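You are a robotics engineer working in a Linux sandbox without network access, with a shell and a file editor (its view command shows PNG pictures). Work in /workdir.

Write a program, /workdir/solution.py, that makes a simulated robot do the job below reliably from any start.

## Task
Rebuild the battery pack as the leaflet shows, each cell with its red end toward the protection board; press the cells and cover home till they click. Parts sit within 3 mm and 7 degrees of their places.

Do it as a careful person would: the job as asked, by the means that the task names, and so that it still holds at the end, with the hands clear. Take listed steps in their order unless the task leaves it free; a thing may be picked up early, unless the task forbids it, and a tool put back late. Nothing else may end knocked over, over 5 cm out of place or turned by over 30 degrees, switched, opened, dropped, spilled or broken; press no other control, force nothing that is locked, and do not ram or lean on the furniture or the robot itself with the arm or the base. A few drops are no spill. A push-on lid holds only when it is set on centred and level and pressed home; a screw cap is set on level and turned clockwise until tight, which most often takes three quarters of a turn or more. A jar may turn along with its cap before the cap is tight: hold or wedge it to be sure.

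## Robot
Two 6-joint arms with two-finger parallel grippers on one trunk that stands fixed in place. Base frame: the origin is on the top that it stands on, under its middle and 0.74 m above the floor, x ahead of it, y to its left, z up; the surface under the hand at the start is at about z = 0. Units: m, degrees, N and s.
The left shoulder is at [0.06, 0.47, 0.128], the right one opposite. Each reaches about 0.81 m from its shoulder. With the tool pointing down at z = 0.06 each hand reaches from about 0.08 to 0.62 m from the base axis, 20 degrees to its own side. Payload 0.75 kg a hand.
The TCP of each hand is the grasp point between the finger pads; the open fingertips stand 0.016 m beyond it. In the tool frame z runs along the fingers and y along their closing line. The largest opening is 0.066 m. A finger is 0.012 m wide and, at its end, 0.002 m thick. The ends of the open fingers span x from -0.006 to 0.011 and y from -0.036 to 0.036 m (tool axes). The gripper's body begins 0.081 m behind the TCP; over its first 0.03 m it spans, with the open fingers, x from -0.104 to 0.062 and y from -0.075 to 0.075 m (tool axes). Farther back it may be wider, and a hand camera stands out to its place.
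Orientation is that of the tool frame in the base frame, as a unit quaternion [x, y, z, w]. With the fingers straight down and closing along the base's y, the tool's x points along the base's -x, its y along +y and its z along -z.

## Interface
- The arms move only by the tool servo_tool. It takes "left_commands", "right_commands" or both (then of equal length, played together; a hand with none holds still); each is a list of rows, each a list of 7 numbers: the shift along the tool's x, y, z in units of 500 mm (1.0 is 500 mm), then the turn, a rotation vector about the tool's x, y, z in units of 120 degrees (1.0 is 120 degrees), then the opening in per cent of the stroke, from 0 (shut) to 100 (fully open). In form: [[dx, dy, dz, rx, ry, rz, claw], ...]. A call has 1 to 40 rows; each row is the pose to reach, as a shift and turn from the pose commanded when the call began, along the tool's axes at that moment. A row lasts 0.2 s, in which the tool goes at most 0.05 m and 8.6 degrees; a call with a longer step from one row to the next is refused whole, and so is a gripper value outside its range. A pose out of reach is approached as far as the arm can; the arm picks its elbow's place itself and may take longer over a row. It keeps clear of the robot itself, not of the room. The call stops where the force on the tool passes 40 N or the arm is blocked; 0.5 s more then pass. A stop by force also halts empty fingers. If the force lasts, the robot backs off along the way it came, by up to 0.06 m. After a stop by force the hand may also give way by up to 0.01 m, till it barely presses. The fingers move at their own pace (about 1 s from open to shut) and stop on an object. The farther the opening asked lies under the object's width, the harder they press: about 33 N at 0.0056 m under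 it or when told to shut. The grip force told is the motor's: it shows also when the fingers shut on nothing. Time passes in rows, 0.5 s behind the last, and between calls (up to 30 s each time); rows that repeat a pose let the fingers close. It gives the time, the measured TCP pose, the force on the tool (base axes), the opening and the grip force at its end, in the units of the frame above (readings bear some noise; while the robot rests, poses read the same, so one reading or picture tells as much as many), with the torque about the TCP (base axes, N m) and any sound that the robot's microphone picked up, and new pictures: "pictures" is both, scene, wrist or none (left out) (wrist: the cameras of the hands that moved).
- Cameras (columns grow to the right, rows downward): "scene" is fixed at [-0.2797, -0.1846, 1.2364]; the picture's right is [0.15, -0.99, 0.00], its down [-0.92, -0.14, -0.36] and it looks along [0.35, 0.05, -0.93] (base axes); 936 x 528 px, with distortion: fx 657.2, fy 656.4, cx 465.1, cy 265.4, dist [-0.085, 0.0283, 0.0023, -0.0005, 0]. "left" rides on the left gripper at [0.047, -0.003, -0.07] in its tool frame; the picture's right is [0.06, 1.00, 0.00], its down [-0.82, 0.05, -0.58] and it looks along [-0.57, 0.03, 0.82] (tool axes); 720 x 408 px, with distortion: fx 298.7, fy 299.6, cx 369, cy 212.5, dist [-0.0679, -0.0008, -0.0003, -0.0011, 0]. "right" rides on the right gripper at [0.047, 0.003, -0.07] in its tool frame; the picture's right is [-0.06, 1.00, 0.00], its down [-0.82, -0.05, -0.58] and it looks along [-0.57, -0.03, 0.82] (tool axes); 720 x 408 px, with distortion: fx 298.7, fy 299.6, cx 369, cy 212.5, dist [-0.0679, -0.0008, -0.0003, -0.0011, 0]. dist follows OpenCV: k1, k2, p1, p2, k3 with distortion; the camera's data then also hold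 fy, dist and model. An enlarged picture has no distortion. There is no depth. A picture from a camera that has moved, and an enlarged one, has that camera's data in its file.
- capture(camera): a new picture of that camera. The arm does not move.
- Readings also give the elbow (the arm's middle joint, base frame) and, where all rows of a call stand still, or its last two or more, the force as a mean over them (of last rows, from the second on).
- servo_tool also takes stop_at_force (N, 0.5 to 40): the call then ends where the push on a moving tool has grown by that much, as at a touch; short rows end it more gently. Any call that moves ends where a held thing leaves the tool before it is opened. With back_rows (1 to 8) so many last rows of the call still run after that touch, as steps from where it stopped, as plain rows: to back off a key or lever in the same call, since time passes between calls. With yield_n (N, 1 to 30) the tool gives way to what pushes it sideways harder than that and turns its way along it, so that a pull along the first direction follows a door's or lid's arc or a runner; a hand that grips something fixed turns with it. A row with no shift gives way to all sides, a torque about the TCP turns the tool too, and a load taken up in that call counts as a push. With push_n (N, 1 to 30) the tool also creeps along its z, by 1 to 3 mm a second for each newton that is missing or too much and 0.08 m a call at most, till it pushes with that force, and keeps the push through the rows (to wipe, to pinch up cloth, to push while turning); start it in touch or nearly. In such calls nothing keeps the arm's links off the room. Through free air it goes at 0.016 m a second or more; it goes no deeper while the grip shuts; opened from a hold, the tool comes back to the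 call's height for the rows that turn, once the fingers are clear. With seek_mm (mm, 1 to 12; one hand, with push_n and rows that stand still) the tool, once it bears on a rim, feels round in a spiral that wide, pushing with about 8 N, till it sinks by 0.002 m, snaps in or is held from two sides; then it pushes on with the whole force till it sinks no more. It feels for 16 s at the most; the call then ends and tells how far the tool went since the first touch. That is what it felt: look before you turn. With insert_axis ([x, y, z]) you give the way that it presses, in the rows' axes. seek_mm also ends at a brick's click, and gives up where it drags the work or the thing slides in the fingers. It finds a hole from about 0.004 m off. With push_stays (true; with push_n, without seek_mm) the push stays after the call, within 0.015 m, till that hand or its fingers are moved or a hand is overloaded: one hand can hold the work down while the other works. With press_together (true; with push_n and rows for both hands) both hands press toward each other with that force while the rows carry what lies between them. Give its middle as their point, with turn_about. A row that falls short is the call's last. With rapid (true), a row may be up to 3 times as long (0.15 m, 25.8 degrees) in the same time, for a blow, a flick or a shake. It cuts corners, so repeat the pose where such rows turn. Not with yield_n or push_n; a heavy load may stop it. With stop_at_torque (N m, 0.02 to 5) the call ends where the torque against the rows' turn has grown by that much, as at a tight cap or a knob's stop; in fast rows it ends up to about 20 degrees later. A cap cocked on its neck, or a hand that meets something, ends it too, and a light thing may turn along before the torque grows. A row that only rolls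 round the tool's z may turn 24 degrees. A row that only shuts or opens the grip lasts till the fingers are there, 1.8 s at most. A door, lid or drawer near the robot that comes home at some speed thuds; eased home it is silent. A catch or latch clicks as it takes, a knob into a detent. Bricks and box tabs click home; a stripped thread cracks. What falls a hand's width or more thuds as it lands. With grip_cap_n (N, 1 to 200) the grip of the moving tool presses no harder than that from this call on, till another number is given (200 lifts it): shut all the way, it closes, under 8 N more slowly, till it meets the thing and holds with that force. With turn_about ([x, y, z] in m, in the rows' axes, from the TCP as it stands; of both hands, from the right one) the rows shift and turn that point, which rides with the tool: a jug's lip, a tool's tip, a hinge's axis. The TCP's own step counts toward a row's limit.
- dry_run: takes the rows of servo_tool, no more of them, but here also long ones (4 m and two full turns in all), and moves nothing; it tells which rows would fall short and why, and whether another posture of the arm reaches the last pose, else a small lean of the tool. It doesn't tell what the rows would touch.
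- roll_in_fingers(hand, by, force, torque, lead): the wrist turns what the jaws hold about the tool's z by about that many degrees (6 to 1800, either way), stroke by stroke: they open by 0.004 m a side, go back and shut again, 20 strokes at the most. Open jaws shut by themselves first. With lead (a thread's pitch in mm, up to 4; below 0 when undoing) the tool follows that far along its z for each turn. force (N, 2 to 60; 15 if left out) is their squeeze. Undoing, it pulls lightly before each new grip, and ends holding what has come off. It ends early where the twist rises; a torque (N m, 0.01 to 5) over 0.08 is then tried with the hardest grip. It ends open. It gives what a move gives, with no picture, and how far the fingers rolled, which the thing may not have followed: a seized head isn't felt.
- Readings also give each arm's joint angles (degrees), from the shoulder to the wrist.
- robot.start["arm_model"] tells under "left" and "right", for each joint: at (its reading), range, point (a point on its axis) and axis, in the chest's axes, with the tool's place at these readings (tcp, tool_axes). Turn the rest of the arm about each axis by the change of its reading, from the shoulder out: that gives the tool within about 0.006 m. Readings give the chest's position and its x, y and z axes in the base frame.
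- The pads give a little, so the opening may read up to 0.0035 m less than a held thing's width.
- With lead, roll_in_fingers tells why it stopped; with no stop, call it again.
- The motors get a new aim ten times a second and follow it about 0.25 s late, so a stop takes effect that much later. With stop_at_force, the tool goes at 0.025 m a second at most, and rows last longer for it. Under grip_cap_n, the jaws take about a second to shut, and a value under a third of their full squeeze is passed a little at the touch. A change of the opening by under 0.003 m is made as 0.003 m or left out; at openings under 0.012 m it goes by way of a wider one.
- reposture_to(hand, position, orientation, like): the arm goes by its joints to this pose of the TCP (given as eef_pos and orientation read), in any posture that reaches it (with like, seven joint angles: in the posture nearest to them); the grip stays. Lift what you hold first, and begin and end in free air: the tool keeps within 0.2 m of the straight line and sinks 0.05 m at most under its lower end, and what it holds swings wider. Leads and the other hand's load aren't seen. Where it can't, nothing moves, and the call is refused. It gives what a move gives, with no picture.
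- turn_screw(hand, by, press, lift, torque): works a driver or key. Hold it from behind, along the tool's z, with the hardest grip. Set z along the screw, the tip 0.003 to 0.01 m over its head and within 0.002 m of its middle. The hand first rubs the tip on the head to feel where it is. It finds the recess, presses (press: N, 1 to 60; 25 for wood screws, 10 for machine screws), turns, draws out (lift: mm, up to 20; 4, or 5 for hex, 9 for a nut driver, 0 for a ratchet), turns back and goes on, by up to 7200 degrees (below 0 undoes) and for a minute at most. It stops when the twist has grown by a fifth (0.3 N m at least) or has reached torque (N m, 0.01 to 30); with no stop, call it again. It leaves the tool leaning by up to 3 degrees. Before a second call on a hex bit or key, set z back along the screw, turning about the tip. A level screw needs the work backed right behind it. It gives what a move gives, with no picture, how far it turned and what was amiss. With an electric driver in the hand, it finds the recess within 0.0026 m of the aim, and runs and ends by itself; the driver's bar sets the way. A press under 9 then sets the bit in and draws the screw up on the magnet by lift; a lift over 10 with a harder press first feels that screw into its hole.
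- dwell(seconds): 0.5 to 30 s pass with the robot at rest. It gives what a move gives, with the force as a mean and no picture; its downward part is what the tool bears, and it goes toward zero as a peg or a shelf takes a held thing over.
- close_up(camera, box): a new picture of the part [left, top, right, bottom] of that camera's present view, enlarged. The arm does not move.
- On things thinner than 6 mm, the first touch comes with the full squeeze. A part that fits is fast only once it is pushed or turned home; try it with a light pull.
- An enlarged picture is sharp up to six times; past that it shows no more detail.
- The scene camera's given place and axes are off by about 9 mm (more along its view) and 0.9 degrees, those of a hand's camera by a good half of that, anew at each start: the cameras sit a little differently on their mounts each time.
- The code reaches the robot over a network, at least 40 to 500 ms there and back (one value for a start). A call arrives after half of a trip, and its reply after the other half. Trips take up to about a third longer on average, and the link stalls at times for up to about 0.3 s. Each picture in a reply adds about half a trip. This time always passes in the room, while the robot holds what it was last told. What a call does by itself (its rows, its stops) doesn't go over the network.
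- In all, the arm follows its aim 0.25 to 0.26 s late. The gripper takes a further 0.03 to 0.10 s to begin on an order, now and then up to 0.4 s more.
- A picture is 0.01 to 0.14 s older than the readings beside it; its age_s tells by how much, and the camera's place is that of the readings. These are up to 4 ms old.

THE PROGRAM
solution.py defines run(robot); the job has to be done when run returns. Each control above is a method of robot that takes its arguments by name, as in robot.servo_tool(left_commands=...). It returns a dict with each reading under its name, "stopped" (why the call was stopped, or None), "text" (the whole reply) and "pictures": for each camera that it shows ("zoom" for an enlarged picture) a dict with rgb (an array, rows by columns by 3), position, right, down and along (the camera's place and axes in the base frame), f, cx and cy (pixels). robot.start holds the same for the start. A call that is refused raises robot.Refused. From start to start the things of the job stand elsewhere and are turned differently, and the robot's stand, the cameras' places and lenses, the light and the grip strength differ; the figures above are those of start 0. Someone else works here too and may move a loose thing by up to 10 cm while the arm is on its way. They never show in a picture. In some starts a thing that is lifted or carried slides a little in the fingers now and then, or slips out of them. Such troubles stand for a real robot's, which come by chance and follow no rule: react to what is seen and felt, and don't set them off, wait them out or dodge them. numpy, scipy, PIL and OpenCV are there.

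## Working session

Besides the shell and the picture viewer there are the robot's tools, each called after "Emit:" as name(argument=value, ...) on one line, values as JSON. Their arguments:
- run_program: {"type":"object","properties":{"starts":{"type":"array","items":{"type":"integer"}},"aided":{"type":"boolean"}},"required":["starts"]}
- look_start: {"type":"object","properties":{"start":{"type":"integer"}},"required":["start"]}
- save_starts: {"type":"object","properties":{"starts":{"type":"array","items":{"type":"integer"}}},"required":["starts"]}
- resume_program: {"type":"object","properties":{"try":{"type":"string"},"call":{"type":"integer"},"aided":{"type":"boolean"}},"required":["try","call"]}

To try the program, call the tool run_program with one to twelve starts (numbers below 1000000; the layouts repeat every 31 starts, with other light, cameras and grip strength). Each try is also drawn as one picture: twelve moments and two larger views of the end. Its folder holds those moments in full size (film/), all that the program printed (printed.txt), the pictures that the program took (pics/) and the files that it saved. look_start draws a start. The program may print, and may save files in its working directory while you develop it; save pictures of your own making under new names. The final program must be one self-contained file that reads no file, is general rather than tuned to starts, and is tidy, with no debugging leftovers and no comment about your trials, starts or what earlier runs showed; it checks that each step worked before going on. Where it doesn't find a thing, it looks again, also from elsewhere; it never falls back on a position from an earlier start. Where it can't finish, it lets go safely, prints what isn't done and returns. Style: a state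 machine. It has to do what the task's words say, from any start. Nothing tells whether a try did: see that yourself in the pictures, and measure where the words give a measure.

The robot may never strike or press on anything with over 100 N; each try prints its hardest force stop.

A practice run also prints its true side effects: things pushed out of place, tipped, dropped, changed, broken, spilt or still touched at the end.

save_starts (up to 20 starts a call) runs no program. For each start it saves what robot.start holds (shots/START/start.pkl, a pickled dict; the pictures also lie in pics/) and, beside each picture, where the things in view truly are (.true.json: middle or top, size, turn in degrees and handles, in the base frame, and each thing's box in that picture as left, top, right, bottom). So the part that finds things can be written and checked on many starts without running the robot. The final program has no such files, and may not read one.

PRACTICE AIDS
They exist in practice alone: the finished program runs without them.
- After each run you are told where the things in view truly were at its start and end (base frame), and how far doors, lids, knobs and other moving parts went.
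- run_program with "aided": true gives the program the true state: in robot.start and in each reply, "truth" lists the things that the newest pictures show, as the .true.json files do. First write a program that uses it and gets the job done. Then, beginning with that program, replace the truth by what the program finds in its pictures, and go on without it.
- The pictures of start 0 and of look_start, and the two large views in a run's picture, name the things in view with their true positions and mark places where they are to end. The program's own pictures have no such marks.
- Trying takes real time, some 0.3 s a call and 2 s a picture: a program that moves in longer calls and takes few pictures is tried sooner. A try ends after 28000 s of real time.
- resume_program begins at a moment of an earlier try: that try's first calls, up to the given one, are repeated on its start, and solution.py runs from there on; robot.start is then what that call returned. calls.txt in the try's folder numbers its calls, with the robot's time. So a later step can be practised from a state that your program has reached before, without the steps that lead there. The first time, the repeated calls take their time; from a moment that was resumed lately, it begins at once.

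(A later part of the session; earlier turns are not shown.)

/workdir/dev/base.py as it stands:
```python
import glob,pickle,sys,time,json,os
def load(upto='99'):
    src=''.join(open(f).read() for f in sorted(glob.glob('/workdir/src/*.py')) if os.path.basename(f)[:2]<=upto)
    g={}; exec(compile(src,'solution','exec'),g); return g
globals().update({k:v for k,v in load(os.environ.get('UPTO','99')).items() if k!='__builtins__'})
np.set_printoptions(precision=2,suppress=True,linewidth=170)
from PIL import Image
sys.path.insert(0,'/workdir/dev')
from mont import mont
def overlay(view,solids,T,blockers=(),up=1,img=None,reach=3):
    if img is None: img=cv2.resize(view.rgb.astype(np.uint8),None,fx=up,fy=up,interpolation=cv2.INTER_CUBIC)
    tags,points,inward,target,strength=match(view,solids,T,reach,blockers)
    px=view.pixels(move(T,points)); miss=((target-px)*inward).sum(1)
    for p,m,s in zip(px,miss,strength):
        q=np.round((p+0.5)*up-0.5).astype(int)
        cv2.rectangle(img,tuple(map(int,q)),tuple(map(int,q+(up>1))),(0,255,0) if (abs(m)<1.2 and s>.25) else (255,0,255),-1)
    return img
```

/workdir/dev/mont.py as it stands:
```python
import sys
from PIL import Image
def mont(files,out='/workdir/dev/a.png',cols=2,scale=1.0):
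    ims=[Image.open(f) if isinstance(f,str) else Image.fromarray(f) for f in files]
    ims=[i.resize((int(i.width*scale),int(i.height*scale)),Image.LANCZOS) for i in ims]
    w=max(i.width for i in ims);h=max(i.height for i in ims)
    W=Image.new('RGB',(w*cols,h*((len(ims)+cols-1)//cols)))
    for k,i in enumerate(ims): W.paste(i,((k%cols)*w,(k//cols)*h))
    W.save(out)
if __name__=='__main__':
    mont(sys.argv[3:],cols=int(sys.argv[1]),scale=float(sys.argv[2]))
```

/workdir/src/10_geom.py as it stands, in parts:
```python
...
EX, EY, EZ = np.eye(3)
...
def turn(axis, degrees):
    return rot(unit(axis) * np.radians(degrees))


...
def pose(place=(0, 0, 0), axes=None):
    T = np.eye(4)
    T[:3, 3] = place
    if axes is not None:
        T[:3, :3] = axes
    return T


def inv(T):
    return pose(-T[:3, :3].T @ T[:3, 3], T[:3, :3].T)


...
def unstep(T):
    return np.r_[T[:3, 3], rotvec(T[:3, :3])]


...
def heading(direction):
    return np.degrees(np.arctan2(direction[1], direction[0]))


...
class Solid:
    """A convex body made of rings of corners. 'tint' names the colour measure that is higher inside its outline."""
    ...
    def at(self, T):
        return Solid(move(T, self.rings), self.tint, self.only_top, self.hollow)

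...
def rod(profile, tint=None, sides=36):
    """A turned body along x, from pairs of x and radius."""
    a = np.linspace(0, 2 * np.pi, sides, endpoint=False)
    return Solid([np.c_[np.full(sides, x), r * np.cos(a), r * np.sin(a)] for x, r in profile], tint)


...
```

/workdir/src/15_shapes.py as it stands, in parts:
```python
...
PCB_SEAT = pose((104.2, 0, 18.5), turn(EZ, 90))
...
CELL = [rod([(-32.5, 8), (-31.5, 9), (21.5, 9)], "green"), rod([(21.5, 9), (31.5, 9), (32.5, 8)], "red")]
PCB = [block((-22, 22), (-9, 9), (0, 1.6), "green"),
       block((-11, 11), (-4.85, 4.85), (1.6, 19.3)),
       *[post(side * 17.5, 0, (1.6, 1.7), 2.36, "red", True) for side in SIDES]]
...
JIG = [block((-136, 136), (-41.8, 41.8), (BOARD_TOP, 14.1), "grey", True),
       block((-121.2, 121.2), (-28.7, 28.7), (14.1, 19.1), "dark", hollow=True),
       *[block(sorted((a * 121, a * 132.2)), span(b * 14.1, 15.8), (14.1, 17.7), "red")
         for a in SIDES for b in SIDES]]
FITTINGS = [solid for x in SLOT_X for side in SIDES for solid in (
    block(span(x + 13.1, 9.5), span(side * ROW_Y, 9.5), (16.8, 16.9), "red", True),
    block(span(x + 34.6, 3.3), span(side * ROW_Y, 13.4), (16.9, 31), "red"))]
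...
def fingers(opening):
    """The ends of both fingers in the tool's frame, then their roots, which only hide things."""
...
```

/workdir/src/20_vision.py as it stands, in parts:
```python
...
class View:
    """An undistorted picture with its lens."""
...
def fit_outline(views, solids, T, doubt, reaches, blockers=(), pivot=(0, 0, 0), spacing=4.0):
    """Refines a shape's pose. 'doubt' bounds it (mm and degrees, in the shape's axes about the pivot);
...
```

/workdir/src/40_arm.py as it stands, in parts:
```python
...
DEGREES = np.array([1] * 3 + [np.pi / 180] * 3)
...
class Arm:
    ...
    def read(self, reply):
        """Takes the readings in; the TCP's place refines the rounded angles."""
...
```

```bash
cd /workdir/dev; cat > lay.py <<'EOF'
from base import *
def truth(n):
    th={}
    for c in ('left','right','scene'):
        p=f'/workdir/shots/{n}/pics/000_{c}.true.json'
        if os.path.exists(p):
            for t in json.load(open(p))['things']: th[(t['name'],tuple(t['centre']))]=t
    return list(th.values())
def layout(n):
    tr=truth(n); sh=[t for t in tr if 'shell' in t['name']][0]
    Bw=inv(pose((sh['centre'][0]*1e3,sh['centre'][1]*1e3,0),turn(EZ,sh['yaw'])))
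    out=dict(Bw=Bw,cells=[],raw=tr,shell=sh)
    for t in tr:
        if 'cloth' in t['name']: continue
        yaw=t['yaw']-(90 if 'protection' in t['name'] else 0); z=t['centre'][2]*1e3
        if 'protection' in t['name']: z-=10
        if 'cover' in t['name']: z-=9
        T=Bw@pose((t['centre'][0]*1e3,t['centre'][1]*1e3,z),turn(EZ,yaw))
        if 'cell' in t['name']: out['cells'].append(T)
        else: out[t['name'].split()[-1] if 'kit' not in t['name'] else 'kit']=T
    return out
if __name__=='__main__':
    f=lambda T:'(%4.0f %4.0f %2.0f|%4.0f)'%(*T[:3,3],heading(T[:3,0]))
    for n in range(31):
        l=layout(n); b=inv(l['Bw'])
        print('%2d'%n,f(b),'leaf',f(l['leaflet']),'tray',f(l['tray']) if 'tray' in l else '-','cov',f(l['cover']),'pcb',f(l['board']) if 'board' in l else '-')
        print('     ',*[f(c) for c in l['cells']])
EOF
python lay.py
```

```text
 0 ( 233  -50  0| -90) leaf (   1  249 133|  -3) tray (-375  105 20|   0) cov (  20   88  5|   0) pcb ( 270   19  0| -17)
      (-126 -160  9|-170) ( -50  -82 15| 180) (  46 -115 14| -27) ( 135 -207  9| 161) (-180    0 15| 180) (-180   75 15|   0)
 1 ( 333   50  0| -90) leaf (   0  245 133|   0) tray (-375  105 20|   0) cov (  20   88  5|   0) pcb ( 239  -84  3|  32)
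      (-115  -82 14|-177) ( -83 -129  9|   0) (  57  -96 14| 146) ( 150  -82 15| 180) (-180    0 15| 180) (-115   92 14|-100)
 2 ( 283   -0  0| -90) leaf (   0  245 133|   0) tray (-375  105 20|   0) cov (  81  100  5|  -2) pcb ( 235   13  0|  77)
      (-124 -113 14| -33) (  34 -102 14|-134) (  92  -96 14|  86) ( 150  -82 15| 180) (-180    0 15| 180) (-180   75 15|   0)
 3 ( 333 -100  0| -90) leaf (   0  245 133|   0) tray (-375  105 20|   0) cov (  20   88  5|   0) pcb ( 237 -134  0| 104)
      (-138  -92 14| 115) ( -64 -108 14|  36) (  51 -204  9| -31) ( 174  -72 17| -58) (-229  -22  9| -90) (-169  104 14|  26)
 4 ( 333   -0  0| -90) leaf (  14  242 133|  -2) tray (-375  105 20|   0) cov (  20   88  5|   0) pcb ( 203 -136  3|  85)
      (-150  -82 15|   0) (  12 -149 12|-112) (  14  -83 15|   4) ( 150  -82 15| 180) (-180    0 15| 180) (-231   58  9|  90)
 5 ( 233  -50  0| -90) leaf (   5  246 133|   3) tray (-375  105 20|   0) cov (  20   88  5|   0) pcb ( 253    2  0| 136)
      (-150  -82 15|   0) ( -50  -82 15| 180) (  36 -116 14|  10) ( 136  -98 14|  65) (-180    0 15| 180) (-182   93 14| -51)
 6 ( 183  -50  0| -90) leaf (  25  244 133|   1) tray (-375  105 20|   0) cov (  20   88  5|   0) pcb ( 229   -7  4|  34)
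      (-139 -108 14|  -1) ( -50  -82 15| 180) (  59  -99 14| -65) ( 150  -82 15| 180) (-180   16 14| -86) (-200  131  9|   8)
 7 ( 283  -50  0| -90) leaf (   0  245 133|   0) tray (-375  105 20|   0) cov (  -1  100  5|  -3) pcb ( 276    2  0|  91)
      (-150  -82 15|   0) ( -67 -130  9|   1) (  59 -103 14| 175) ( 152  -57 14|-114) (-194  -18 14|-157) (-205  132  9|-167)
 8 ( 233  -50  0| -90) leaf (  13  247 133|  -2) tray (-375  105 20|   0) cov (  20   88  5|   0) pcb ( 231  -20  3|  31)
      (-150  -82 15|   0) ( -71 -116 14|  42) ( 111  -84 14| 111) ( 173 -118 14|-134) (-180    0 15| 180) (-182   83 14| -57)
 9 ( 233  -50  0| -90) leaf (   0  245 133|   0) tray (-375  105 20|   0) cov (  20   88  5|   0) pcb ( 197 -148  0|-136)
      (-150  -82 15|   0) ( -57 -122 14| 108) (  10  -96 16|  54) ( 158  -96 14| -89) (-168    0 14|  99) (-174  106 14|-135)
10 ( 283 -100  0| -90) leaf (   0  245 133|   0) tray (-375  105 20|   0) cov (  20   88  5|   0) pcb ( 214  -95  5|-108)
      (-150  -82 15|   0) ( -16 -125 13|  98) (  62 -109 14| 125) ( 155  -98 14|  86) (-189   28 14| 172) (-180  133  9| 177)
11 ( 233  -50  0| -90) leaf (  -6  240 133|  -1) tray (-375  105 20|   0) cov (  20   88  5|   0) pcb ( 247  -22  0| 164)
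      (-126 -109 14| -44) ( -59 -128 13|  90) ( 131 -214  9|-149) ( 165  -98 14| 134) (-180    0 15| 180) (-180   75 15|   0)
12 ( 283   -0  0| -90) leaf (  -2  243 133|  -1) tray (-375  105 20|   0) cov (  20   88  5|   0) pcb ( 251   -3  0| 119)
      (-144 -113 14|   5) ( -50  -82 15| 180) (   6 -197  9| -12) ( 150  -82 15| 180) (-180    0 15| 180) (-171   78 14| 105)
13 ( 283   -0  0| -90) leaf (  49  246 133|  -3) tray (-375  105 20|   0) cov (  20   88  5|   0) pcb ( 231  -83  3| 146)
      (-131  -82 15| 173) ( -50  -82 15| 180) ( -33 -167  9| -11) ( 168 -135 13| -86) (-232   -4  9| -96) (-180   75 15|   0)
14 ( 283 -100  0| -90) leaf (   0  245 133|   0) tray (-375  105 20|   0) cov (  20   88  5|   0) pcb ( 201  -21  5| 156)
      (-122 -133  9| 172) ( -50  -82 15| 180) (  29  -82 16| 163) ( 170 -110 14| 124) (-188  -14 14|-106) (-179   92 14|  87)
15 ( 183   50  0| -90) leaf (   0  245 133|   0) tray (-375  105 20|   0) cov (  20   88  5|   0) pcb ( 236  -81  0| -78)
      (-166  -86 16| 142) ( -90 -134  9|  -4) ( -18 -115 15| 102) ( 164  -81 15| 171) (-191   33 14| 176) (-214  100 14| -95)
16 ( 283  -50  0| -90) leaf (  28  237 133|  -1) tray (-375  105 20|   0) cov (  20   88  5|   0) pcb ( 241  -56  0| -57)
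      ( -70 -154  9|   9) ( -50  -82 15| 180) (  52  -81 14| -51) ( 131  -83 15| 162) (-195   -8 16| 115) (-180   75 15|   0)
17 ( 283  100  0| -90) leaf (   7  236 133|   0) tray (-375  105 20|   0) cov (  20   88  5|   0) pcb ( 185   10 11| -90)
      ( -95  -97 14|  90) ( -37 -118 14| -22) (  50  -82 15|   0) ( 150  -82 15| 180) (-180    0 15| 180) (-201   77 17| 122)
18 ( 233  100  0| -90) leaf (  10  240 133|   0) tray (-375  105 20|   0) cov (  20   88  5|   0) pcb ( 226  -95  3| -81)
      (-150  -82 15|   0) (  62 -146 12|  70) (  93 -103 14| -91) ( 149  -88 14| 117) (-180    0 15| 180) (-187   78 14| 121)
19 ( 233  100  0| -90) leaf (  19  246 133|   3) tray (-375  105 20|   0) cov (  20   88  5|   0) pcb ( 237 -120  3| 173)
      (-150  -82 15|   0) ( -61 -160  9|  23) (  49 -105 14| -58) ( 125 -104 14|-157) (-180    0 15| 180) (-180   75 15|   0)
20 ( 233   -0  0| -90) leaf (  74  243 133|   1) tray (-375  105 20|   0) cov (  20   88  5|   0) pcb ( 246   20  0|-105)
      (-150  -82 15|   0) ( -57 -111 14|  48) (  57 -107 14|-101) ( 150  -82 15| 180) (-180    0 15| 180) (-185  100 14| -78)
21 ( 283   50  0| -90) leaf (  16  242 133|  -3) tray (-375  105 20|   0) cov (  20   88  5|   0) pcb ( 250  -80  0|  95)
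      (-150  -82 15|   0) (  -0 -165  9|-126) (  50  -82 15|   0) ( 150  -82 15| 180) (-170  -57 14|  26) (-173   72 14|  88)Traceback (most recent call last):
  File "/workdir/dev/lay.py", line 25, in <module>
    l=layout(n); b=inv(l['Bw'])
  File "/workdir/dev/lay.py", line 10, in layout
    tr=truth(n); sh=[t for t in tr if 'shell' in t['name']][0]
                    ~~~~~~~~~~~~~~~~~~~~~~~~~~~~~~~~~~~~~~~^^^
IndexError: list index out of range
```

View /workdir/dev/a.png

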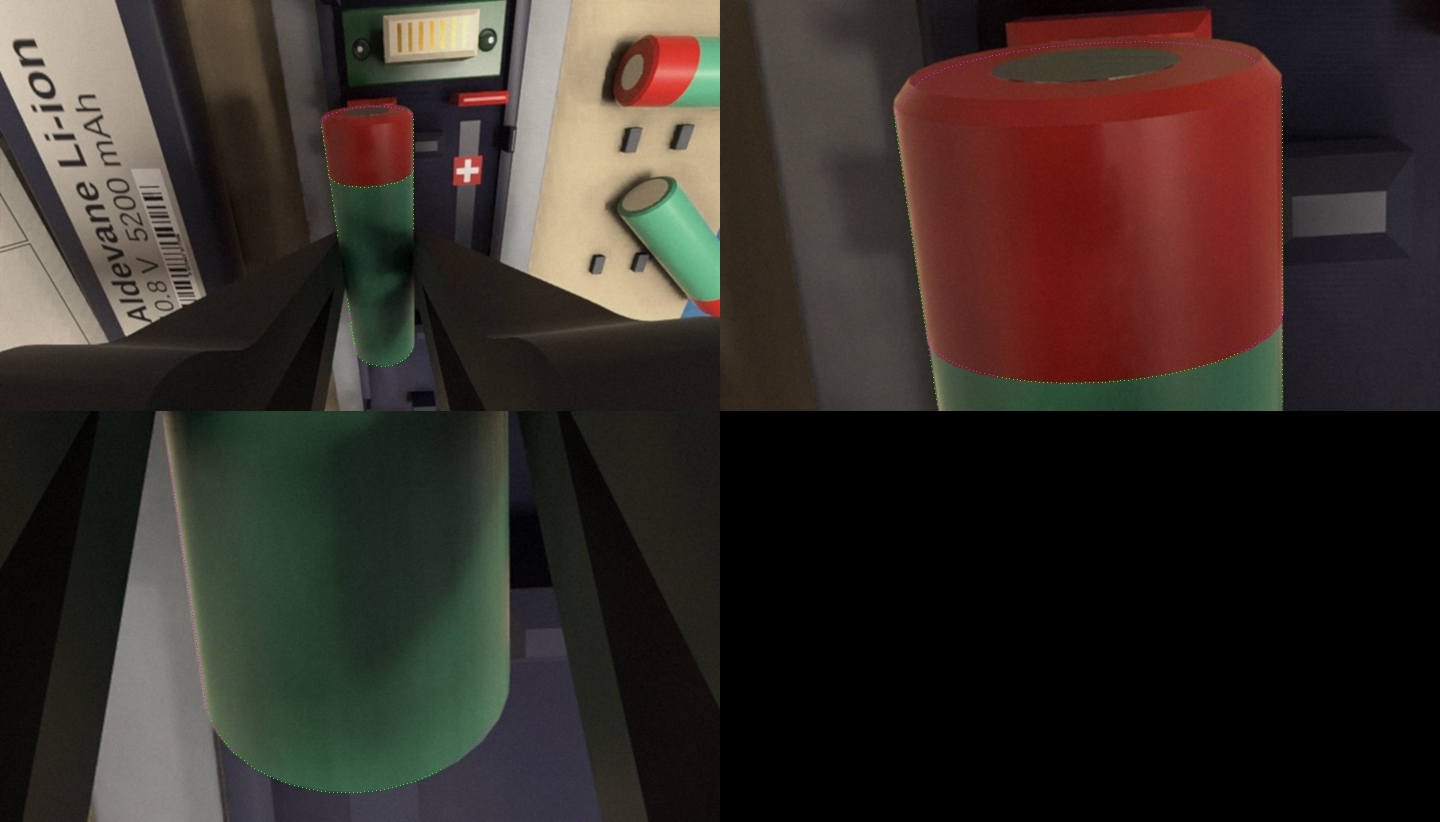

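```bash
cd /workdir/dev; python - <<'EOF'
s=open('lay.py').read()
s=s.replace("sh=[t for t in tr if 'shell' in t['name']][0]\n    Bw=inv(pose((sh['centre'][0]*1e3,sh['centre'][1]*1e3,0),turn(EZ,sh['yaw'])))","sh=[t for t in tr if 'tray' in t['name']][0]\n    Bw=inv(pose((sh['centre'][0]*1e3-105,sh['centre'][1]*1e3-375,0),turn(EZ,-90)))")
s=s.replace("f(l['leaflet'])","f(l['leaflet']) if 'leaflet' in l else '-'").replace("f(l['cover'])","f(l['cover']) if 'cover' in l else '-'").replace("range(31)","range(22,34)")
open('lay.py','w').write(s)
EOF
python lay.py
```

```text
22 ( 233  -50  0| -90) leaf (-520  306 723|   0) tray (-375  105 20|   0) cov ( 132  103  4| 179) pcb ( 219  -82  5|  57)
      (-141 -101 14| -77) ( -64 -113 14|  72) (  41 -116 14| -31) ( 150  -82 15| 180) (-180    0 15| 180) (-180   75 15|   0)
23 ( 283   -0  0| -90) leaf (   0  245 133|   0) tray (-375  105 20|   0) cov (  20   88  5|   0) pcb ( 238  -48  0|  68)
      ( -90 -134 12|-153) (   8  -92 14|  91) (  50  -82 15|   0) (  44 -196  9| 131) (-180    0 15| 180) (-176   98 14| -77)
24 ( 333   50  0| -90) leaf (  -5  243 133|   2) tray (-375  105 20|   0) cov (  20   88  5|   0) pcb ( 214   13  5| -62)
      (-150  -82 15|   0) ( -47 -102 14|  73) (  30 -210  9|   0) ( 277  -17  9| -55) (-180    0 15| 180) (-180   75 15|   0)
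25 ( 233  -50  0| -90) leaf (  34  247 133|   1) tray (-375  105 20|   0) cov (  20   88  5|   0) pcb ( 219  -72  5| 109)
      (-141 -168  9|-149) ( -50  -79 14|-129) (  50  -82 15|   0) (  89 -215  9| -34) (-180    0 15| 180) (-180   75 15|   0)
26 ( 283   50  0| -90) leaf (  -7  242 133|  -2) tray (-375  105 20|   0) cov (  20   88  5|   0) pcb ( 239  -81  0| 102)
      ( -88 -100 14|  85) ( -42  -93 14| -66) (  50  -82 15|   0) ( 182  -79 16|  42) (-187  -21 14|  69) (-180   75 15|   0)
27 ( 233  -50  0| -90) leaf (   0  245 133|   0) tray (-375  105 20|   0) cov (  20   88  5|   0) pcb ( 262  -68  0|  80)
      (-112 -132 13|  95) ( -11 -160  9|-155) (  39 -190  9| 149) ( 174  -82 16|  15) (-180    0 15| 180) (-180   75 15|   0)
28 ( 283   -0  0| -90) leaf (  62  248 133|   1) tray (-375  105 20|   0) cov (  20   88  5|   0) pcb ( 258   17  0|-150)
      (-150  -82 15|   0) ( -30 -207  9|  14) (  68 -199  9| 180) ( 150 -111 14|-113) (-180    0 15| 180) (-182  113 14| 166)
29 ( 183  100  0| -90) leaf (  37  249 133|   2) tray (-375  105 20|   0) cov (  20   88  5|   0) pcb ( 182 -134  3| -81)
      (-150  -82 15|   0) ( -50  -82 15| 180) (   5 -187  9|-153) ( 150  -82 15| 180) (-180    0 15| 180) (-189  109 14|  -1)
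30 ( 183  -50  0| -90) leaf ( -13  248 133|   0) tray (-375  105 20|   0) cov (  20   88  5|   0) pcb ( 232  -78  3|-176)
      (-136 -135  9| 175) ( -50  -82 15| 180) (  43 -112 14|-169) ( 151  -95 15| 151) (-180    0 15| 180) (-180   75 15|   0)
31 ( 233  -50  0| -90) leaf (-520  306 723|   0) tray (-375  105 20|   0) cov (  20   88  5|   0) pcb ( 270   19  0| -17)
      (-126 -160  9|-170) ( -50  -82 15| 180) (  46 -115 14| -27) ( 135 -207  9| 161) (-180    0 15| 180) (-180   75 15|   0)
32 ( 333   50  0| -90) leaf (   0  245 133|   0) tray (-375  105 20|   0) cov (  20   88  5|   0) pcb ( 239  -84  3|  32)
      (-115  -82 14|-177) ( -83 -129  9|   0) (  57  -96 14| 146) ( 150  -82 15| 180) (-180    0 15| 180) (-115   92 14|-100)
33 ( 283   -0  0| -90) leaf (   0  245 133|   0) tray (-375  105 20|   0) cov (  81  100  5|  -2) pcb ( 235   14  0|  77)
      (-124 -113 14| -33) (  34 -102 14|-134) (  92  -96 14|  86) ( 150  -82 15| 180) (-180    0 15| 180) (-180   75 15|   0)
```

```bash
cd /workdir/dev; cat > t13.py <<'EOF'
from base import *
L=pickle.load(open('../runs/013_start2/log.pkl','rb')); D={e['name']:e for e in L}
def blinds(e): return [s.at(inv(e['mount'])) for s in fingers(e['w'])]
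seats=[pose((56,15,26)),pose((-13,15,26)),pose((56,-15,26))]
ims=[]
for name,k in (('cell0done',0),('cell1done',1),('cell2done',2),('precover',0),('precover',1),('precover',2)):
    e=D[name]; v=View(e['pic']); C=e['tool']@e['mount']; bl=blinds(e)
    n=k+1 if name!='precover' else 3
    ex=[Solid(s.at(T).rings) for T in seats[:n] for s in CELL]+[s.at(PCB_SEAT) for s in PCB]
    f=fit_outline([v],JIG+FITTINGS+ex,inv(C),[2]*3+[.6]*3,[3,2,1.5,1,1],bl,seats[k][:3,3],3)
    print(name,'shell',round(f.support,2),f.count,unstep(inv(f.hinge)@C@f.T@f.hinge)/DEGREES)
    for xc in (21.5,21,20.5):
        M=[rod([(-32.5,8),(-31.5,9),(xc,9)],'green'),rod([(xc,9),(31.5,9),(32.5,8)],'red')]
        g=fit_outline([v],M,f.T@seats[k],[3,3,3,1,6,3],[1,1,.6,.4,.3],bl,spacing=2)
        print('    ',xc,round(g.support,2),g.count,unstep(inv(f.T@seats[k])@g.T)/DEGREES)
    ims.append(overlay(v,JIG+FITTINGS+[s.at(seats[k]) for s in CELL],f.T,bl))
mont(ims[:4])
EOF
python t13.py; grep -o '"name": "[^"]*"' ../shots/22/pics/*.true.json | sort | uniq -c
```

```text
cell0done shell 0.84 762 [-0.24 -0.17  0.19  0.13  0.47 -0.03]
     21.5 0.9 368 [ 0.38 -0.09  3.39 -0.18 -4.25  0.31]
     21 0.89 369 [ 0.73 -0.1   3.46 -0.15 -3.61  0.35]
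     20.5 0.86 370 [ 1.15 -0.11  3.67 -0.12 -3.13  0.36]
cell1done shell 0.86 721 [ 0.1   0.22 -0.52 -0.37 -0.09  0.02]
     21.5 0.81 387 [-3.95 -0.04  4.8   0.07 -1.54  0.6 ]
     21 0.81 384 [-3.36 -0.04  4.75  0.08 -0.59  0.57]
     20.5 0.82 382 [-2.76 -0.04  4.68  0.09  0.08  0.54]
cell2done shell 0.87 678 [-0.98  0.03 -0.12  0.38  0.43  0.03]
     21.5 0.86 368 [ 0.3   0.03  4.67  0.02 -2.02  0.7 ]
     21 0.86 367 [ 1.05  0.06  3.91 -0.23 -3.87  0.68]
     20.5 0.87 369 [ 0.55  0.04  4.41 -0.11  0.91  0.88]
precover shell 0.95 854 [-0.15  0.36 -0.34  0.07  0.27  0.42]
     21.5 0.74 127 [-2.28 -0.29  1.   -0.01 -3.45  1.01]
     21 0.72 126 [-2.07 -0.24  1.6  -0.   -1.61  0.87]
     20.5 0.76 125 [-1.83 -0.28  1.97 -0.   -0.45  0.65]
precover shell 0.95 854 [-0.15 -0.14 -0.03  0.05  0.27  0.42]
     21.5 0.8 193 [ 0.11 -0.32  2.85  0.01  2.31  0.8 ]
     21 0.82 193 [ 0.1  -0.34  2.88  0.01  2.17  0.73]
     20.5 0.81 193 [ 0.09 -0.32  2.75  0.01  2.21  0.74]
precover shell 0.94 854 [ 0.07  0.36 -0.38  0.06  0.27  0.42]
     21.5 0.77 127 [-2.8   0.4   2.08 -0.08 -1.02  0.49]
     21 0.78 125 [-2.17  0.39  2.18 -0.07  0.04  0.38]
     20.5 0.77 124 [-1.98  0.37  2.47 -0.07  0.73  0.42]
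      1 ../shots/22/pics/000_left.true.json:"name": "battery cover"
      1 ../shots/22/pics/000_left.true.json:"name": "battery leaflet"
      6 ../shots/22/pics/000_left.true.json:"name": "green cell"
      1 ../shots/22/pics/000_left.true.json:"name": "green protection board"
      1 ../shots/22/pics/000_left.true.json:"name": "grey tray"
      1 ../shots/22/pics/000_left.true.json:"name": "lid leaflet"
      1 ../shots/22/pics/000_left.true.json:"name": "yellow cloth"
      1 ../shots/22/pics/000_right.true.json:"name": "battery cover"
      1 ../shots/22/pics/000_right.true.json:"name": "battery leaflet"
      6 ../shots/22/pics/000_right.true.json:"name": "green cell"
      1 ../shots/22/pics/000_right.true.json:"name": "green protection board"
      1 ../shots/22/pics/000_right.true.json:"name": "grey tray"
      1 ../shots/22/pics/000_right.true.json:"name": "lid leaflet"
      1 ../shots/22/pics/000_right.true.json:"name": "yellow cloth"
      1 ../shots/22/pics/000_scene.true.json:"name": "battery cover"
      1 ../shots/22/pics/000_scene.true.json:"name": "battery leaflet"
      6 ../shots/22/pics/000_scene.true.json:"name": "green cell"
      1 ../shots/22/pics/000_scene.true.json:"name": "green protection board"
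      1 ../shots/22/pics/000_scene.true.json:"name": "grey tray"
      1 ../shots/22/pics/000_scene.true.json:"name": "lid leaflet"
      1 ../shots/22/pics/000_scene.true.json:"name": "yellow cloth"
```

View /workdir/dev/a.png

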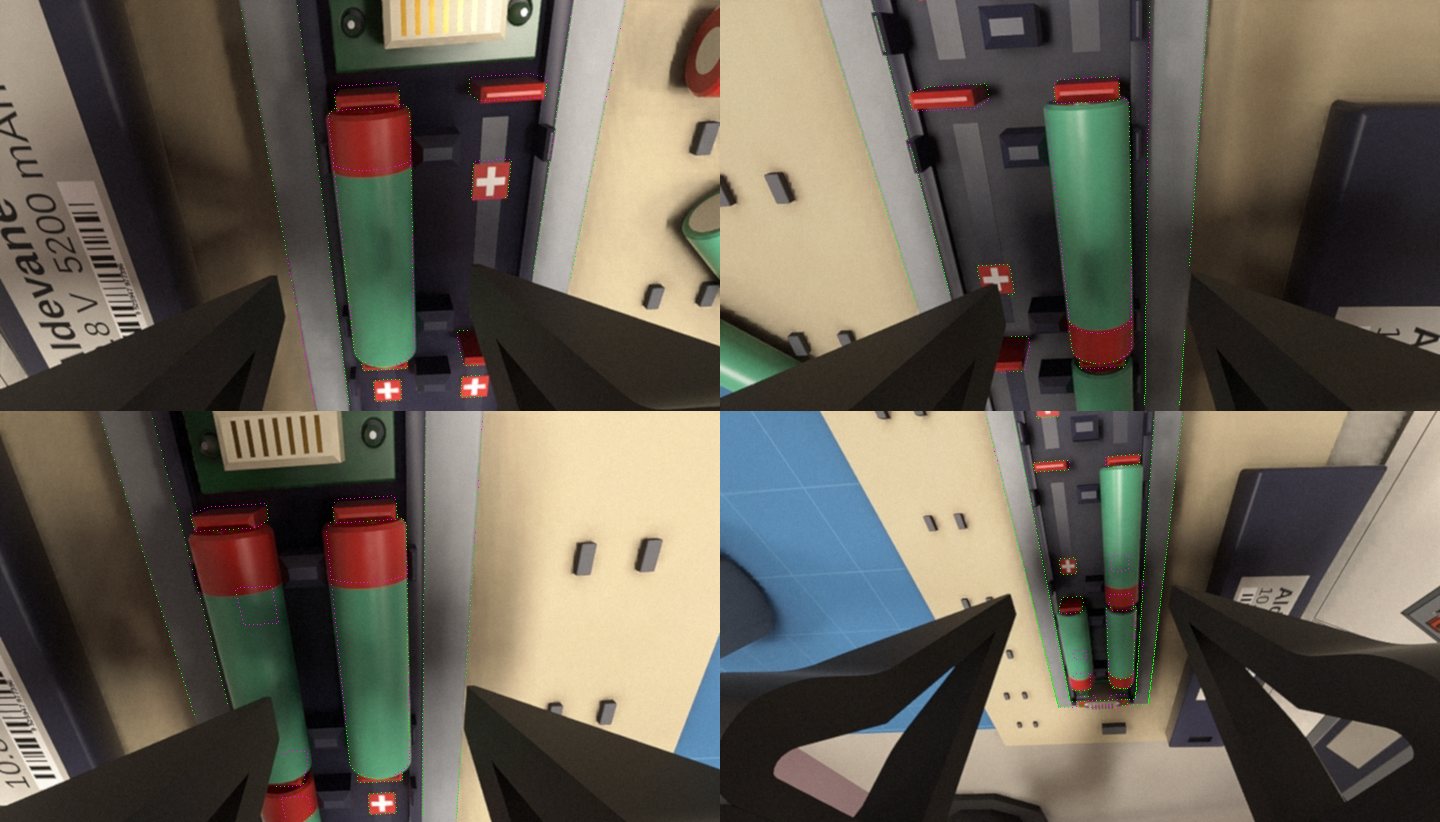

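```bash
cd /workdir/dev; cat > t13.py <<'EOF'
from base import *
L=pickle.load(open('../runs/013_start2/log.pkl','rb')); D={e['name']:e for e in L}
def blinds(e): return [s.at(inv(e['mount'])) for s in fingers(e['w'])]
ims=[]
for name,T in (('cell0over',pose((150,-82,14.5),turn(EZ,180))),('cell1over',pose((92,-94,14),turn(EZ,86))),('cell2over',pose((34,-101,14),turn(EZ,-134))),('cell0hover',None),('cell1hover',None),('cell2hover',None)):
    e=D[name]; v=View(e['pic']); C=e['tool']@e['mount']; bl=blinds(e)
    if T is None:
        C=e['mount']; T=pose((3.5,0,9.5),np.diag([1.,-1,-1]) if '1' not in name else np.diag([-1.,1,-1]))
    print(name)
    for xc,r,ch in ((21.5,9,1),(20.5,9,1),(20.5,9.1,1),(20.5,9,.7)):
        M=[rod([(-32.5,r-ch),(-32.5+ch,r),(xc,r)],'green'),rod([(xc,r),(32.5-ch,r),(32.5,r-ch)],'red')]
        g=fit_outline([v],M,inv(C)@T,[5,5,5,1,6,3],[3,2,1,1,.6,.4],bl,spacing=2); P=C@g.T
        print('    ',xc,r,ch,round(g.support,2),g.count,P[:3,3],np.degrees(P[2,0]))
        if xc==20.5 and r==9 and ch==1: ims.append(overlay(v,M,g.T,bl))
mont(ims)
EOF
python t13.py
```

```text
cell0over
     21.5 9 1 0.81 378 [151.17 -82.43  13.78] 1.243316894689445
     20.5 9 1 0.8 389 [149.21 -81.97  17.21] 2.204531287099764
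     20.5 9.1 1 0.82 385 [149.86 -82.08  15.52] 0.8109241456473611
     20.5 9 0.7 0.82 390 [149.23 -82.01  16.88] 2.3950559236295152
cell1over
     21.5 9 1 0.83 370 [ 92.05 -93.41  13.45] -3.2433528465511317
     20.5 9 1 0.9 379 [ 91.92 -95.39  14.6 ] 0.6190758749133178
     20.5 9.1 1 0.88 375 [ 92.03 -94.54  13.09] 0.9724993752903074
     20.5 9 0.7 0.9 380 [ 91.93 -95.22  14.42] -0.36594048522488604
cell2over
     21.5 9 1 0.9 374 [  34.34 -100.71   13.59] 1.2994056528890046
     20.5 9 1 0.97 380 [  33.46 -101.38   14.93] 0.46209061282917513
     20.5 9.1 1 0.96 378 [  33.68 -101.17   14.  ] -0.2661573069089643
     20.5 9 0.7 0.97 379 [  33.59 -101.36   14.36] 0.5264831104905177
cell0hover
     21.5 9 1 0.87 292 [4.99 0.3  6.59] -3.211675169457309
     20.5 9 1 0.81 300 [5.5  0.3  6.76] -1.8036669101209313
     20.5 9.1 1 0.88 268 [4.95 0.29 7.74] -0.9325418793112242
     20.5 9 0.7 0.79 303 [5.55 0.31 6.85] -2.095188603935854
cell1hover
     21.5 9 1 0.69 278 [ 3.85 -0.01  9.51] 4.632714020371004
     20.5 9 1 0.68 278 [ 4.48 -0.01  9.33] 4.021492045155863
     20.5 9.1 1 0.69 272 [ 3.76 -0.05 10.11] 3.9656475921566394
     20.5 9 0.7 0.68 273 [4.68 0.28 9.61] 4.06598040577769
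cell2hover
     21.5 9 1 0.79 274 [4.53 0.09 7.79] -3.3705923036104317
     20.5 9 1 0.9 272 [ 4.43 -0.1   8.94] -0.9779026453359919
     20.5 9.1 1 0.9 270 [ 4.35 -0.06  9.2 ] -0.8153851480800293
     20.5 9 0.7 0.86 271 [ 4.25 -0.18  9.41] -0.9544909895682668
```

View /workdir/dev/a.png

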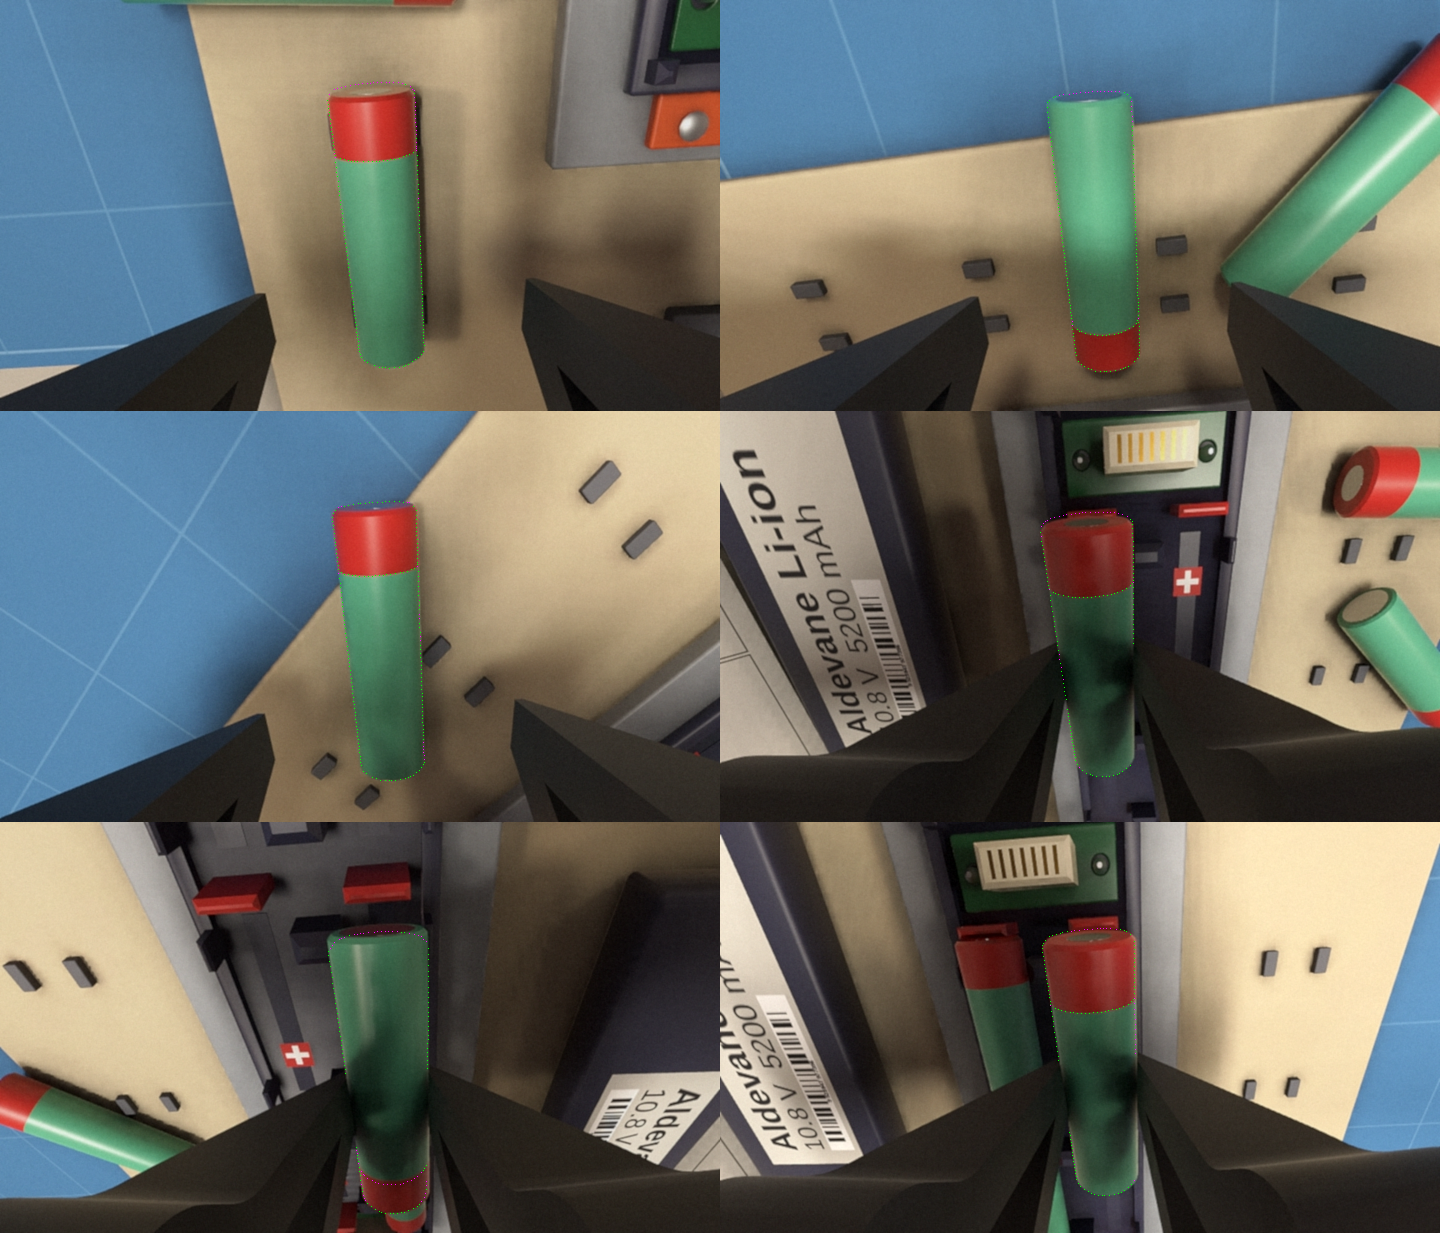

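```bash
cd /workdir; sed -i 's/^CELL = .*/CELL = [rod([(-32.5, 8.1), (-31.5, 9.1), (20.5, 9.1)], "green"), rod([(20.5, 9.1), (31.5, 9.1), (32.5, 8.1)], "red")]/' src/15_shapes.py; cd dev; cat > t14.py <<'EOF'
from base import *
ims=[]
for n in range(34):
    st=pickle.load(open(f'../shots/{n}/start.pkl','rb')); p=st['pictures']['scene']
    print(n,np.array(p['position'])*1e3,np.array(p['along']),round(p['f']),np.array(st['left_eef_pos'])*1e3,np.array(st['right_eef_pos'])*1e3, np.array(st['left_orientation']))
    ims.append(p['rgb'])
mont(ims[1:17],cols=4,scale=0.5)
EOF
python t14.py
```

```text
0 [-279.7 -184.6 1236.4] [ 0.35  0.05 -0.93] 657 [286.5  20.7 213.7] [ 298.4 -293.3  277.6] [ 0.    1.    0.01 -0.01]
1 [-34.4 196.3 908.2] [ 0.29 -0.23 -0.93] 571 [323.1 143.2 215.9] [ 333.8 -109.6  214.9] [ 0.    1.    0.01 -0.01]
2 [  3.5 -29.3 946.7] [ 0.21 -0.   -0.98] 596 [340.1  91.7 214.6] [ 351.7 -224.4  216.5] [ 0.    1.    0.01 -0.01]
3 [-209.6 -496.3  776. ] [ 0.52  0.44 -0.73] 560 [394.3 470.5 201.8] [ 326.3 -348.4  324.2] [ 0.    1.    0.   -0.01]
4 [-160.9  252.2 1226.4] [ 0.35 -0.22 -0.91] 657 [337.  105.  214.8] [ 266.6 -107.9  215.6] [ 0.    1.    0.01 -0.01]
5 [-166.7  278.5 1023.5] [ 0.43 -0.18 -0.89] 657 [394.5 469.1 202.2] [ 307.9 -283.3  307.7] [ 0.    1.    0.   -0.01]
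6 [-297.5 -400.6  913.1] [ 0.53  0.33 -0.78] 561 [395.6 471.3 247.7] [ 284.6 -384.   254.4] [ 0.    1.    0.   -0.01]
7 [ -36.  -296.1  998.5] [ 0.22  0.22 -0.95] 657 [349.2  50.1 213.5] [ 414.3 -434.2  264.8] [ 0.    1.    0.01 -0.01]
8 [ -60.1 -103.1  941.1] [ 0.2   0.01 -0.98] 568 [350.7  33.8 214. ] [ 307.6 -283.4  297.4] [ 0.    1.    0.01 -0.01]
9 [ -78.3 -325.1  948.2] [ 0.23  0.17 -0.96] 580 [287.2  -5.8 213. ] [ 335.  -383.8  307.4] [ 0.01  1.    0.01 -0.01]
10 [ -23.6   49.8 1077.9] [ 0.21 -0.03 -0.98] 620 [394.3 468.7 201.7] [ 307.  -368.5  311.7] [ 0.    1.    0.   -0.01]
11 [-164.9 -116.2 1039.7] [ 0.37  0.1  -0.92] 519 [395.8 469.8 260.3] [ 330.9 -295.3  266.3] [-0.    1.    0.   -0.01]
12 [-55.4  30.4 913.1] [ 0.29 -0.11 -0.95] 593 [333.2 115.3 214.7] [ 316.2 -156.6  241.4] [ 0.    1.    0.01 -0.01]
13 [-171.2  126.2 1258.9] [ 0.31 -0.16 -0.94] 657 [339.8  94.7 214.5] [ 297.6 -191.3  285.5] [ 0.    1.    0.01 -0.01]
14 [-128.7  181.5 1035.2] [ 0.4  -0.14 -0.9 ] 657 [394.  471.1 201.7] [ 277.4 -367.3  343.5] [ 0.    1.    0.   -0.01]
15 [-98.5 102.7 978.6] [ 0.21 -0.02 -0.98] 535 [403.1 269.7 215.6] [339.3 -90.2 214.6] [ 0.    1.    0.01 -0.01]
16 [-429.   635.6 1377.9] [ 0.44 -0.44 -0.78] 657 [286.9   6.2 213.9] [ 353.6 -275.7  216.7] [ 0.    1.    0.01 -0.01]
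17 [-119.7  240.5  908.8] [ 0.33 -0.18 -0.93] 657 [336.2 347.9 246.9] [287.   -9.4 213.4] [ 0.    1.    0.   -0.01]
18 [-23.5  57.7 981.7] [ 0.2   0.04 -0.98] 516 [371.1 359.3 294.9] [286.6  -2.2 213.6] [ 0.    1.    0.   -0.01]
19 [-251.8 -340.9  738.4] [ 0.44  0.53 -0.73] 574 [321.  307.4 250.3] [286.5  -6.3 213.5] [ 0.    1.    0.   -0.01]
20 [-366.8  445.7  575.9] [ 0.64 -0.58 -0.51] 657 [335.4 108.4 214.5] [ 290.4 -202.3  274. ] [ 0.    1.    0.01 -0.01]
21 [-241.5  468.1  681.3] [ 0.57 -0.52 -0.64] 657 [311.5 168.6 270.9] [339.6 -91.4 214.4] [ 0.    1.    0.01 -0.01]
22 [ -94.3  106.6 1120.9] [ 0.29 -0.04 -0.96] 593 [395.8 468.5 260.3] [ 387.  -430.9  266.8] [-0.    1.    0.   -0.01]
23 [-236.6  638.3 1007.4] [ 0.38 -0.58 -0.72] 657 [344.1  74.5 214. ] [ 309.5 -170.3  276.8] [ 0.01  1.    0.01 -0.01]
24 [ 27.6  76.  942. ] [ 0.25 -0.08 -0.97] 572 [362.4 208.  215.4] [ 328.8 -125.1  214.9] [ 0.    1.    0.01 -0.01]
25 [ -21.6 -263.   942.4] [ 0.18  0.11 -0.98] 605 [287.5   6.7 213.7] [ 290.3 -347.5  331.5] [ 0.    1.    0.01 -0.01]
26 [-165.  -542.3  568. ] [ 0.47  0.7  -0.53] 643 [314.2 163.7 273. ] [ 336.3 -102.8  214.8] [ 0.    1.    0.01 -0.01]
27 [-129.   224.9 1077.6] [ 0.38 -0.14 -0.91] 616 [394.8 468.8 229.8] [ 415.1 -401.3  237.2] [ 0.    1.    0.   -0.01]
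28 [  19.6 -234.4  944.1] [ 0.24  0.18 -0.95] 539 [332.9 118.8 255. ] [ 306.6 -175.4  237.1] [ 0.    1.    0.01 -0.01]
29 [-111.    75.4 1127.5] [ 0.31  0.01 -0.95] 536 [377.8 417.  260.4] [ 394.9 -469.2  202.3] [ 0.    1.    0.   -0.01]
30 [ -81.9 -204.9  967.6] [ 0.19  0.03 -0.98] 584 [287.6  -1.2 214. ] [ 320.6 -339.8  321.9] [ 0.01  1.    0.01 -0.01]
31 [ -43.7  247.  1090.2] [ 0.34 -0.22 -0.92] 600 [395.7 471.  266.8] [ 410.1 -388.4  273.2] [ 0.    1.    0.   -0.01]
32 [-222.2  521.4  604.1] [ 0.54 -0.64 -0.54] 657 [308.1 174.5 254.8] [ 327.7 -127.1  215.2] [ 0.    1.    0.01 -0.01]
33 [ -42.7 -127.7  925.3] [ 0.25  0.08 -0.96] 636 [348.   52.2 213.4] [ 365.8 -255.   250.1] [ 0.    1.    0.01 -0.01]
```

View /workdir/dev/a.png

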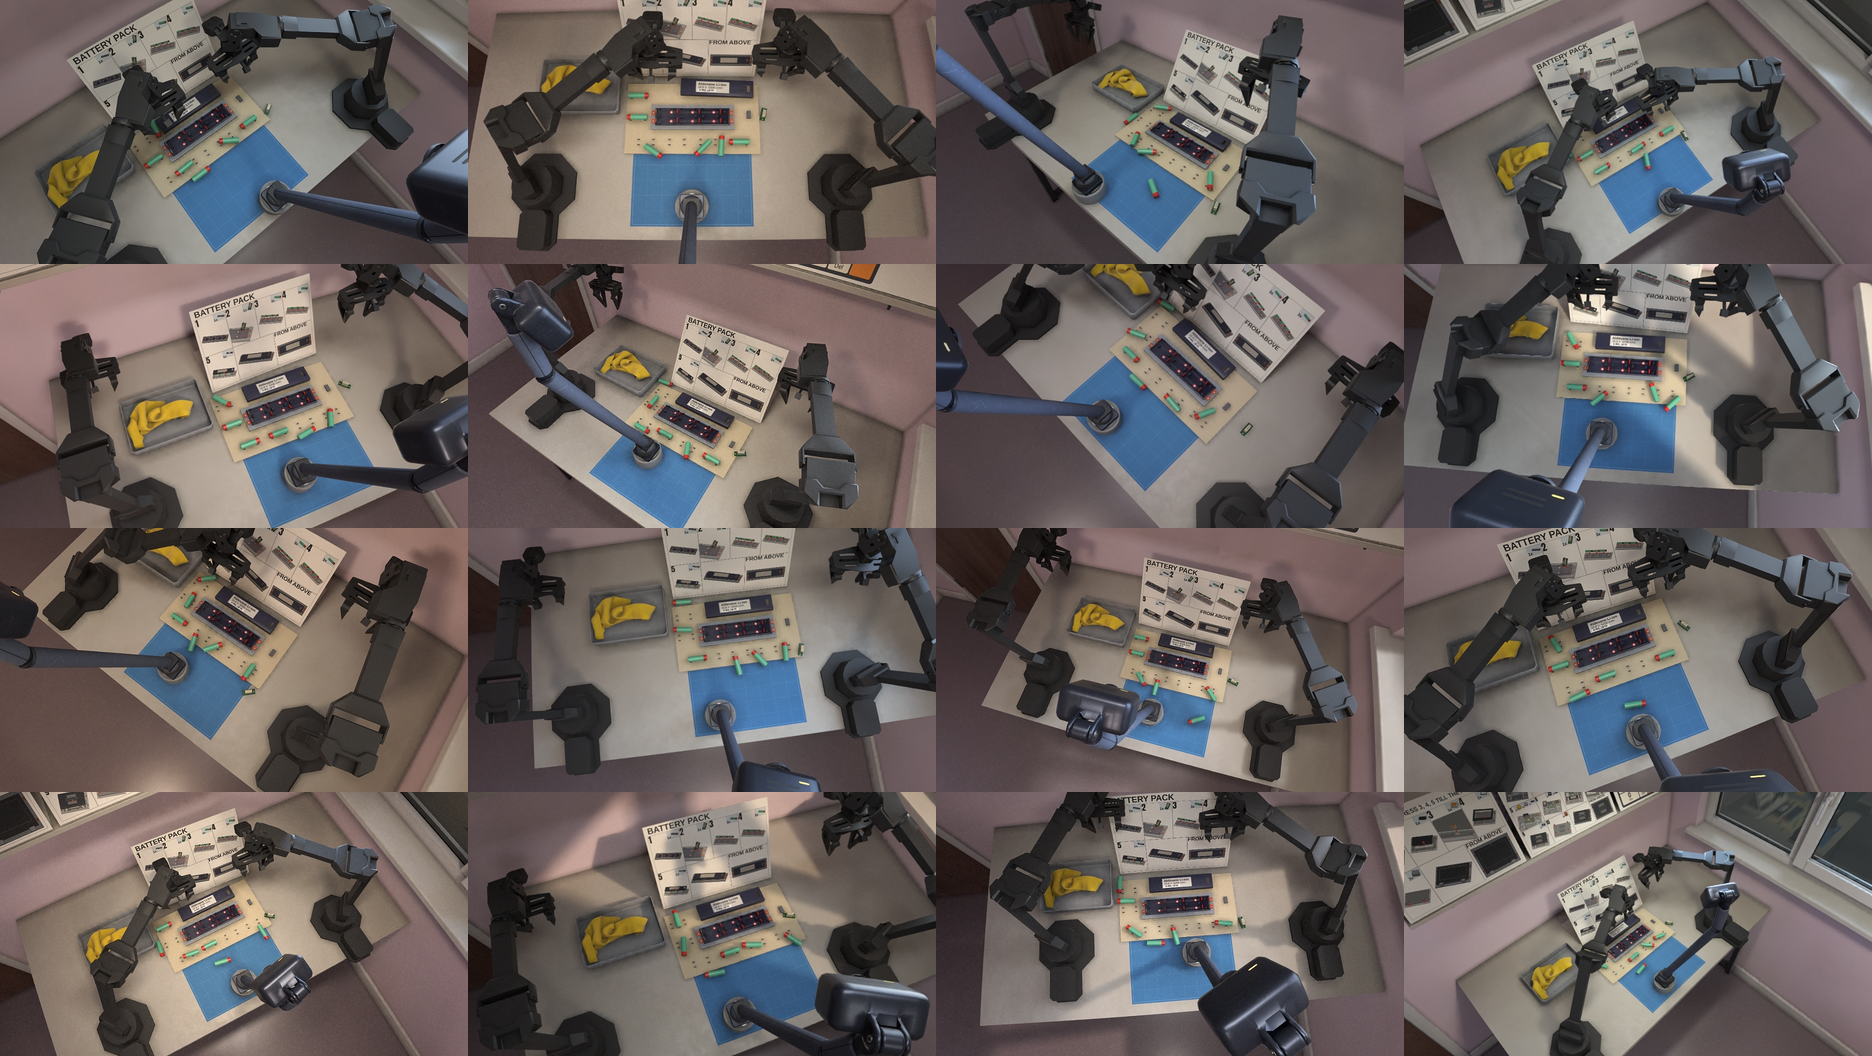

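```bash
cd /workdir/dev; cat > t14.py <<'EOF'
from base import *
from lay import layout
ims=[]
for n,cam in ((4,'left'),(13,'left'),(3,'left'),(10,'left'),(5,'scene'),(14,'scene')):
    st=pickle.load(open(f'../shots/{n}/start.pkl','rb')); p=st['pictures'][cam]; im=p['rgb']
    if cam=='scene':
        b=[t for t in json.load(open(f'../shots/{n}/pics/000_scene.true.json'))['things'] if 'tray' in t['name']][0]['box']
        cx,cy=(b[0]+b[2])//2+30,(b[1]+b[3])//2; im=cv2.resize(im[max(cy-85,0):cy+85,cx-150:cx+150],None,fx=2.4,fy=2.4,interpolation=cv2.INTER_CUBIC)
    ims.append((255*(im/255)**.7).astype(np.uint8))
mont(ims)
EOF
python t14.py
```

```text
(no output)
```

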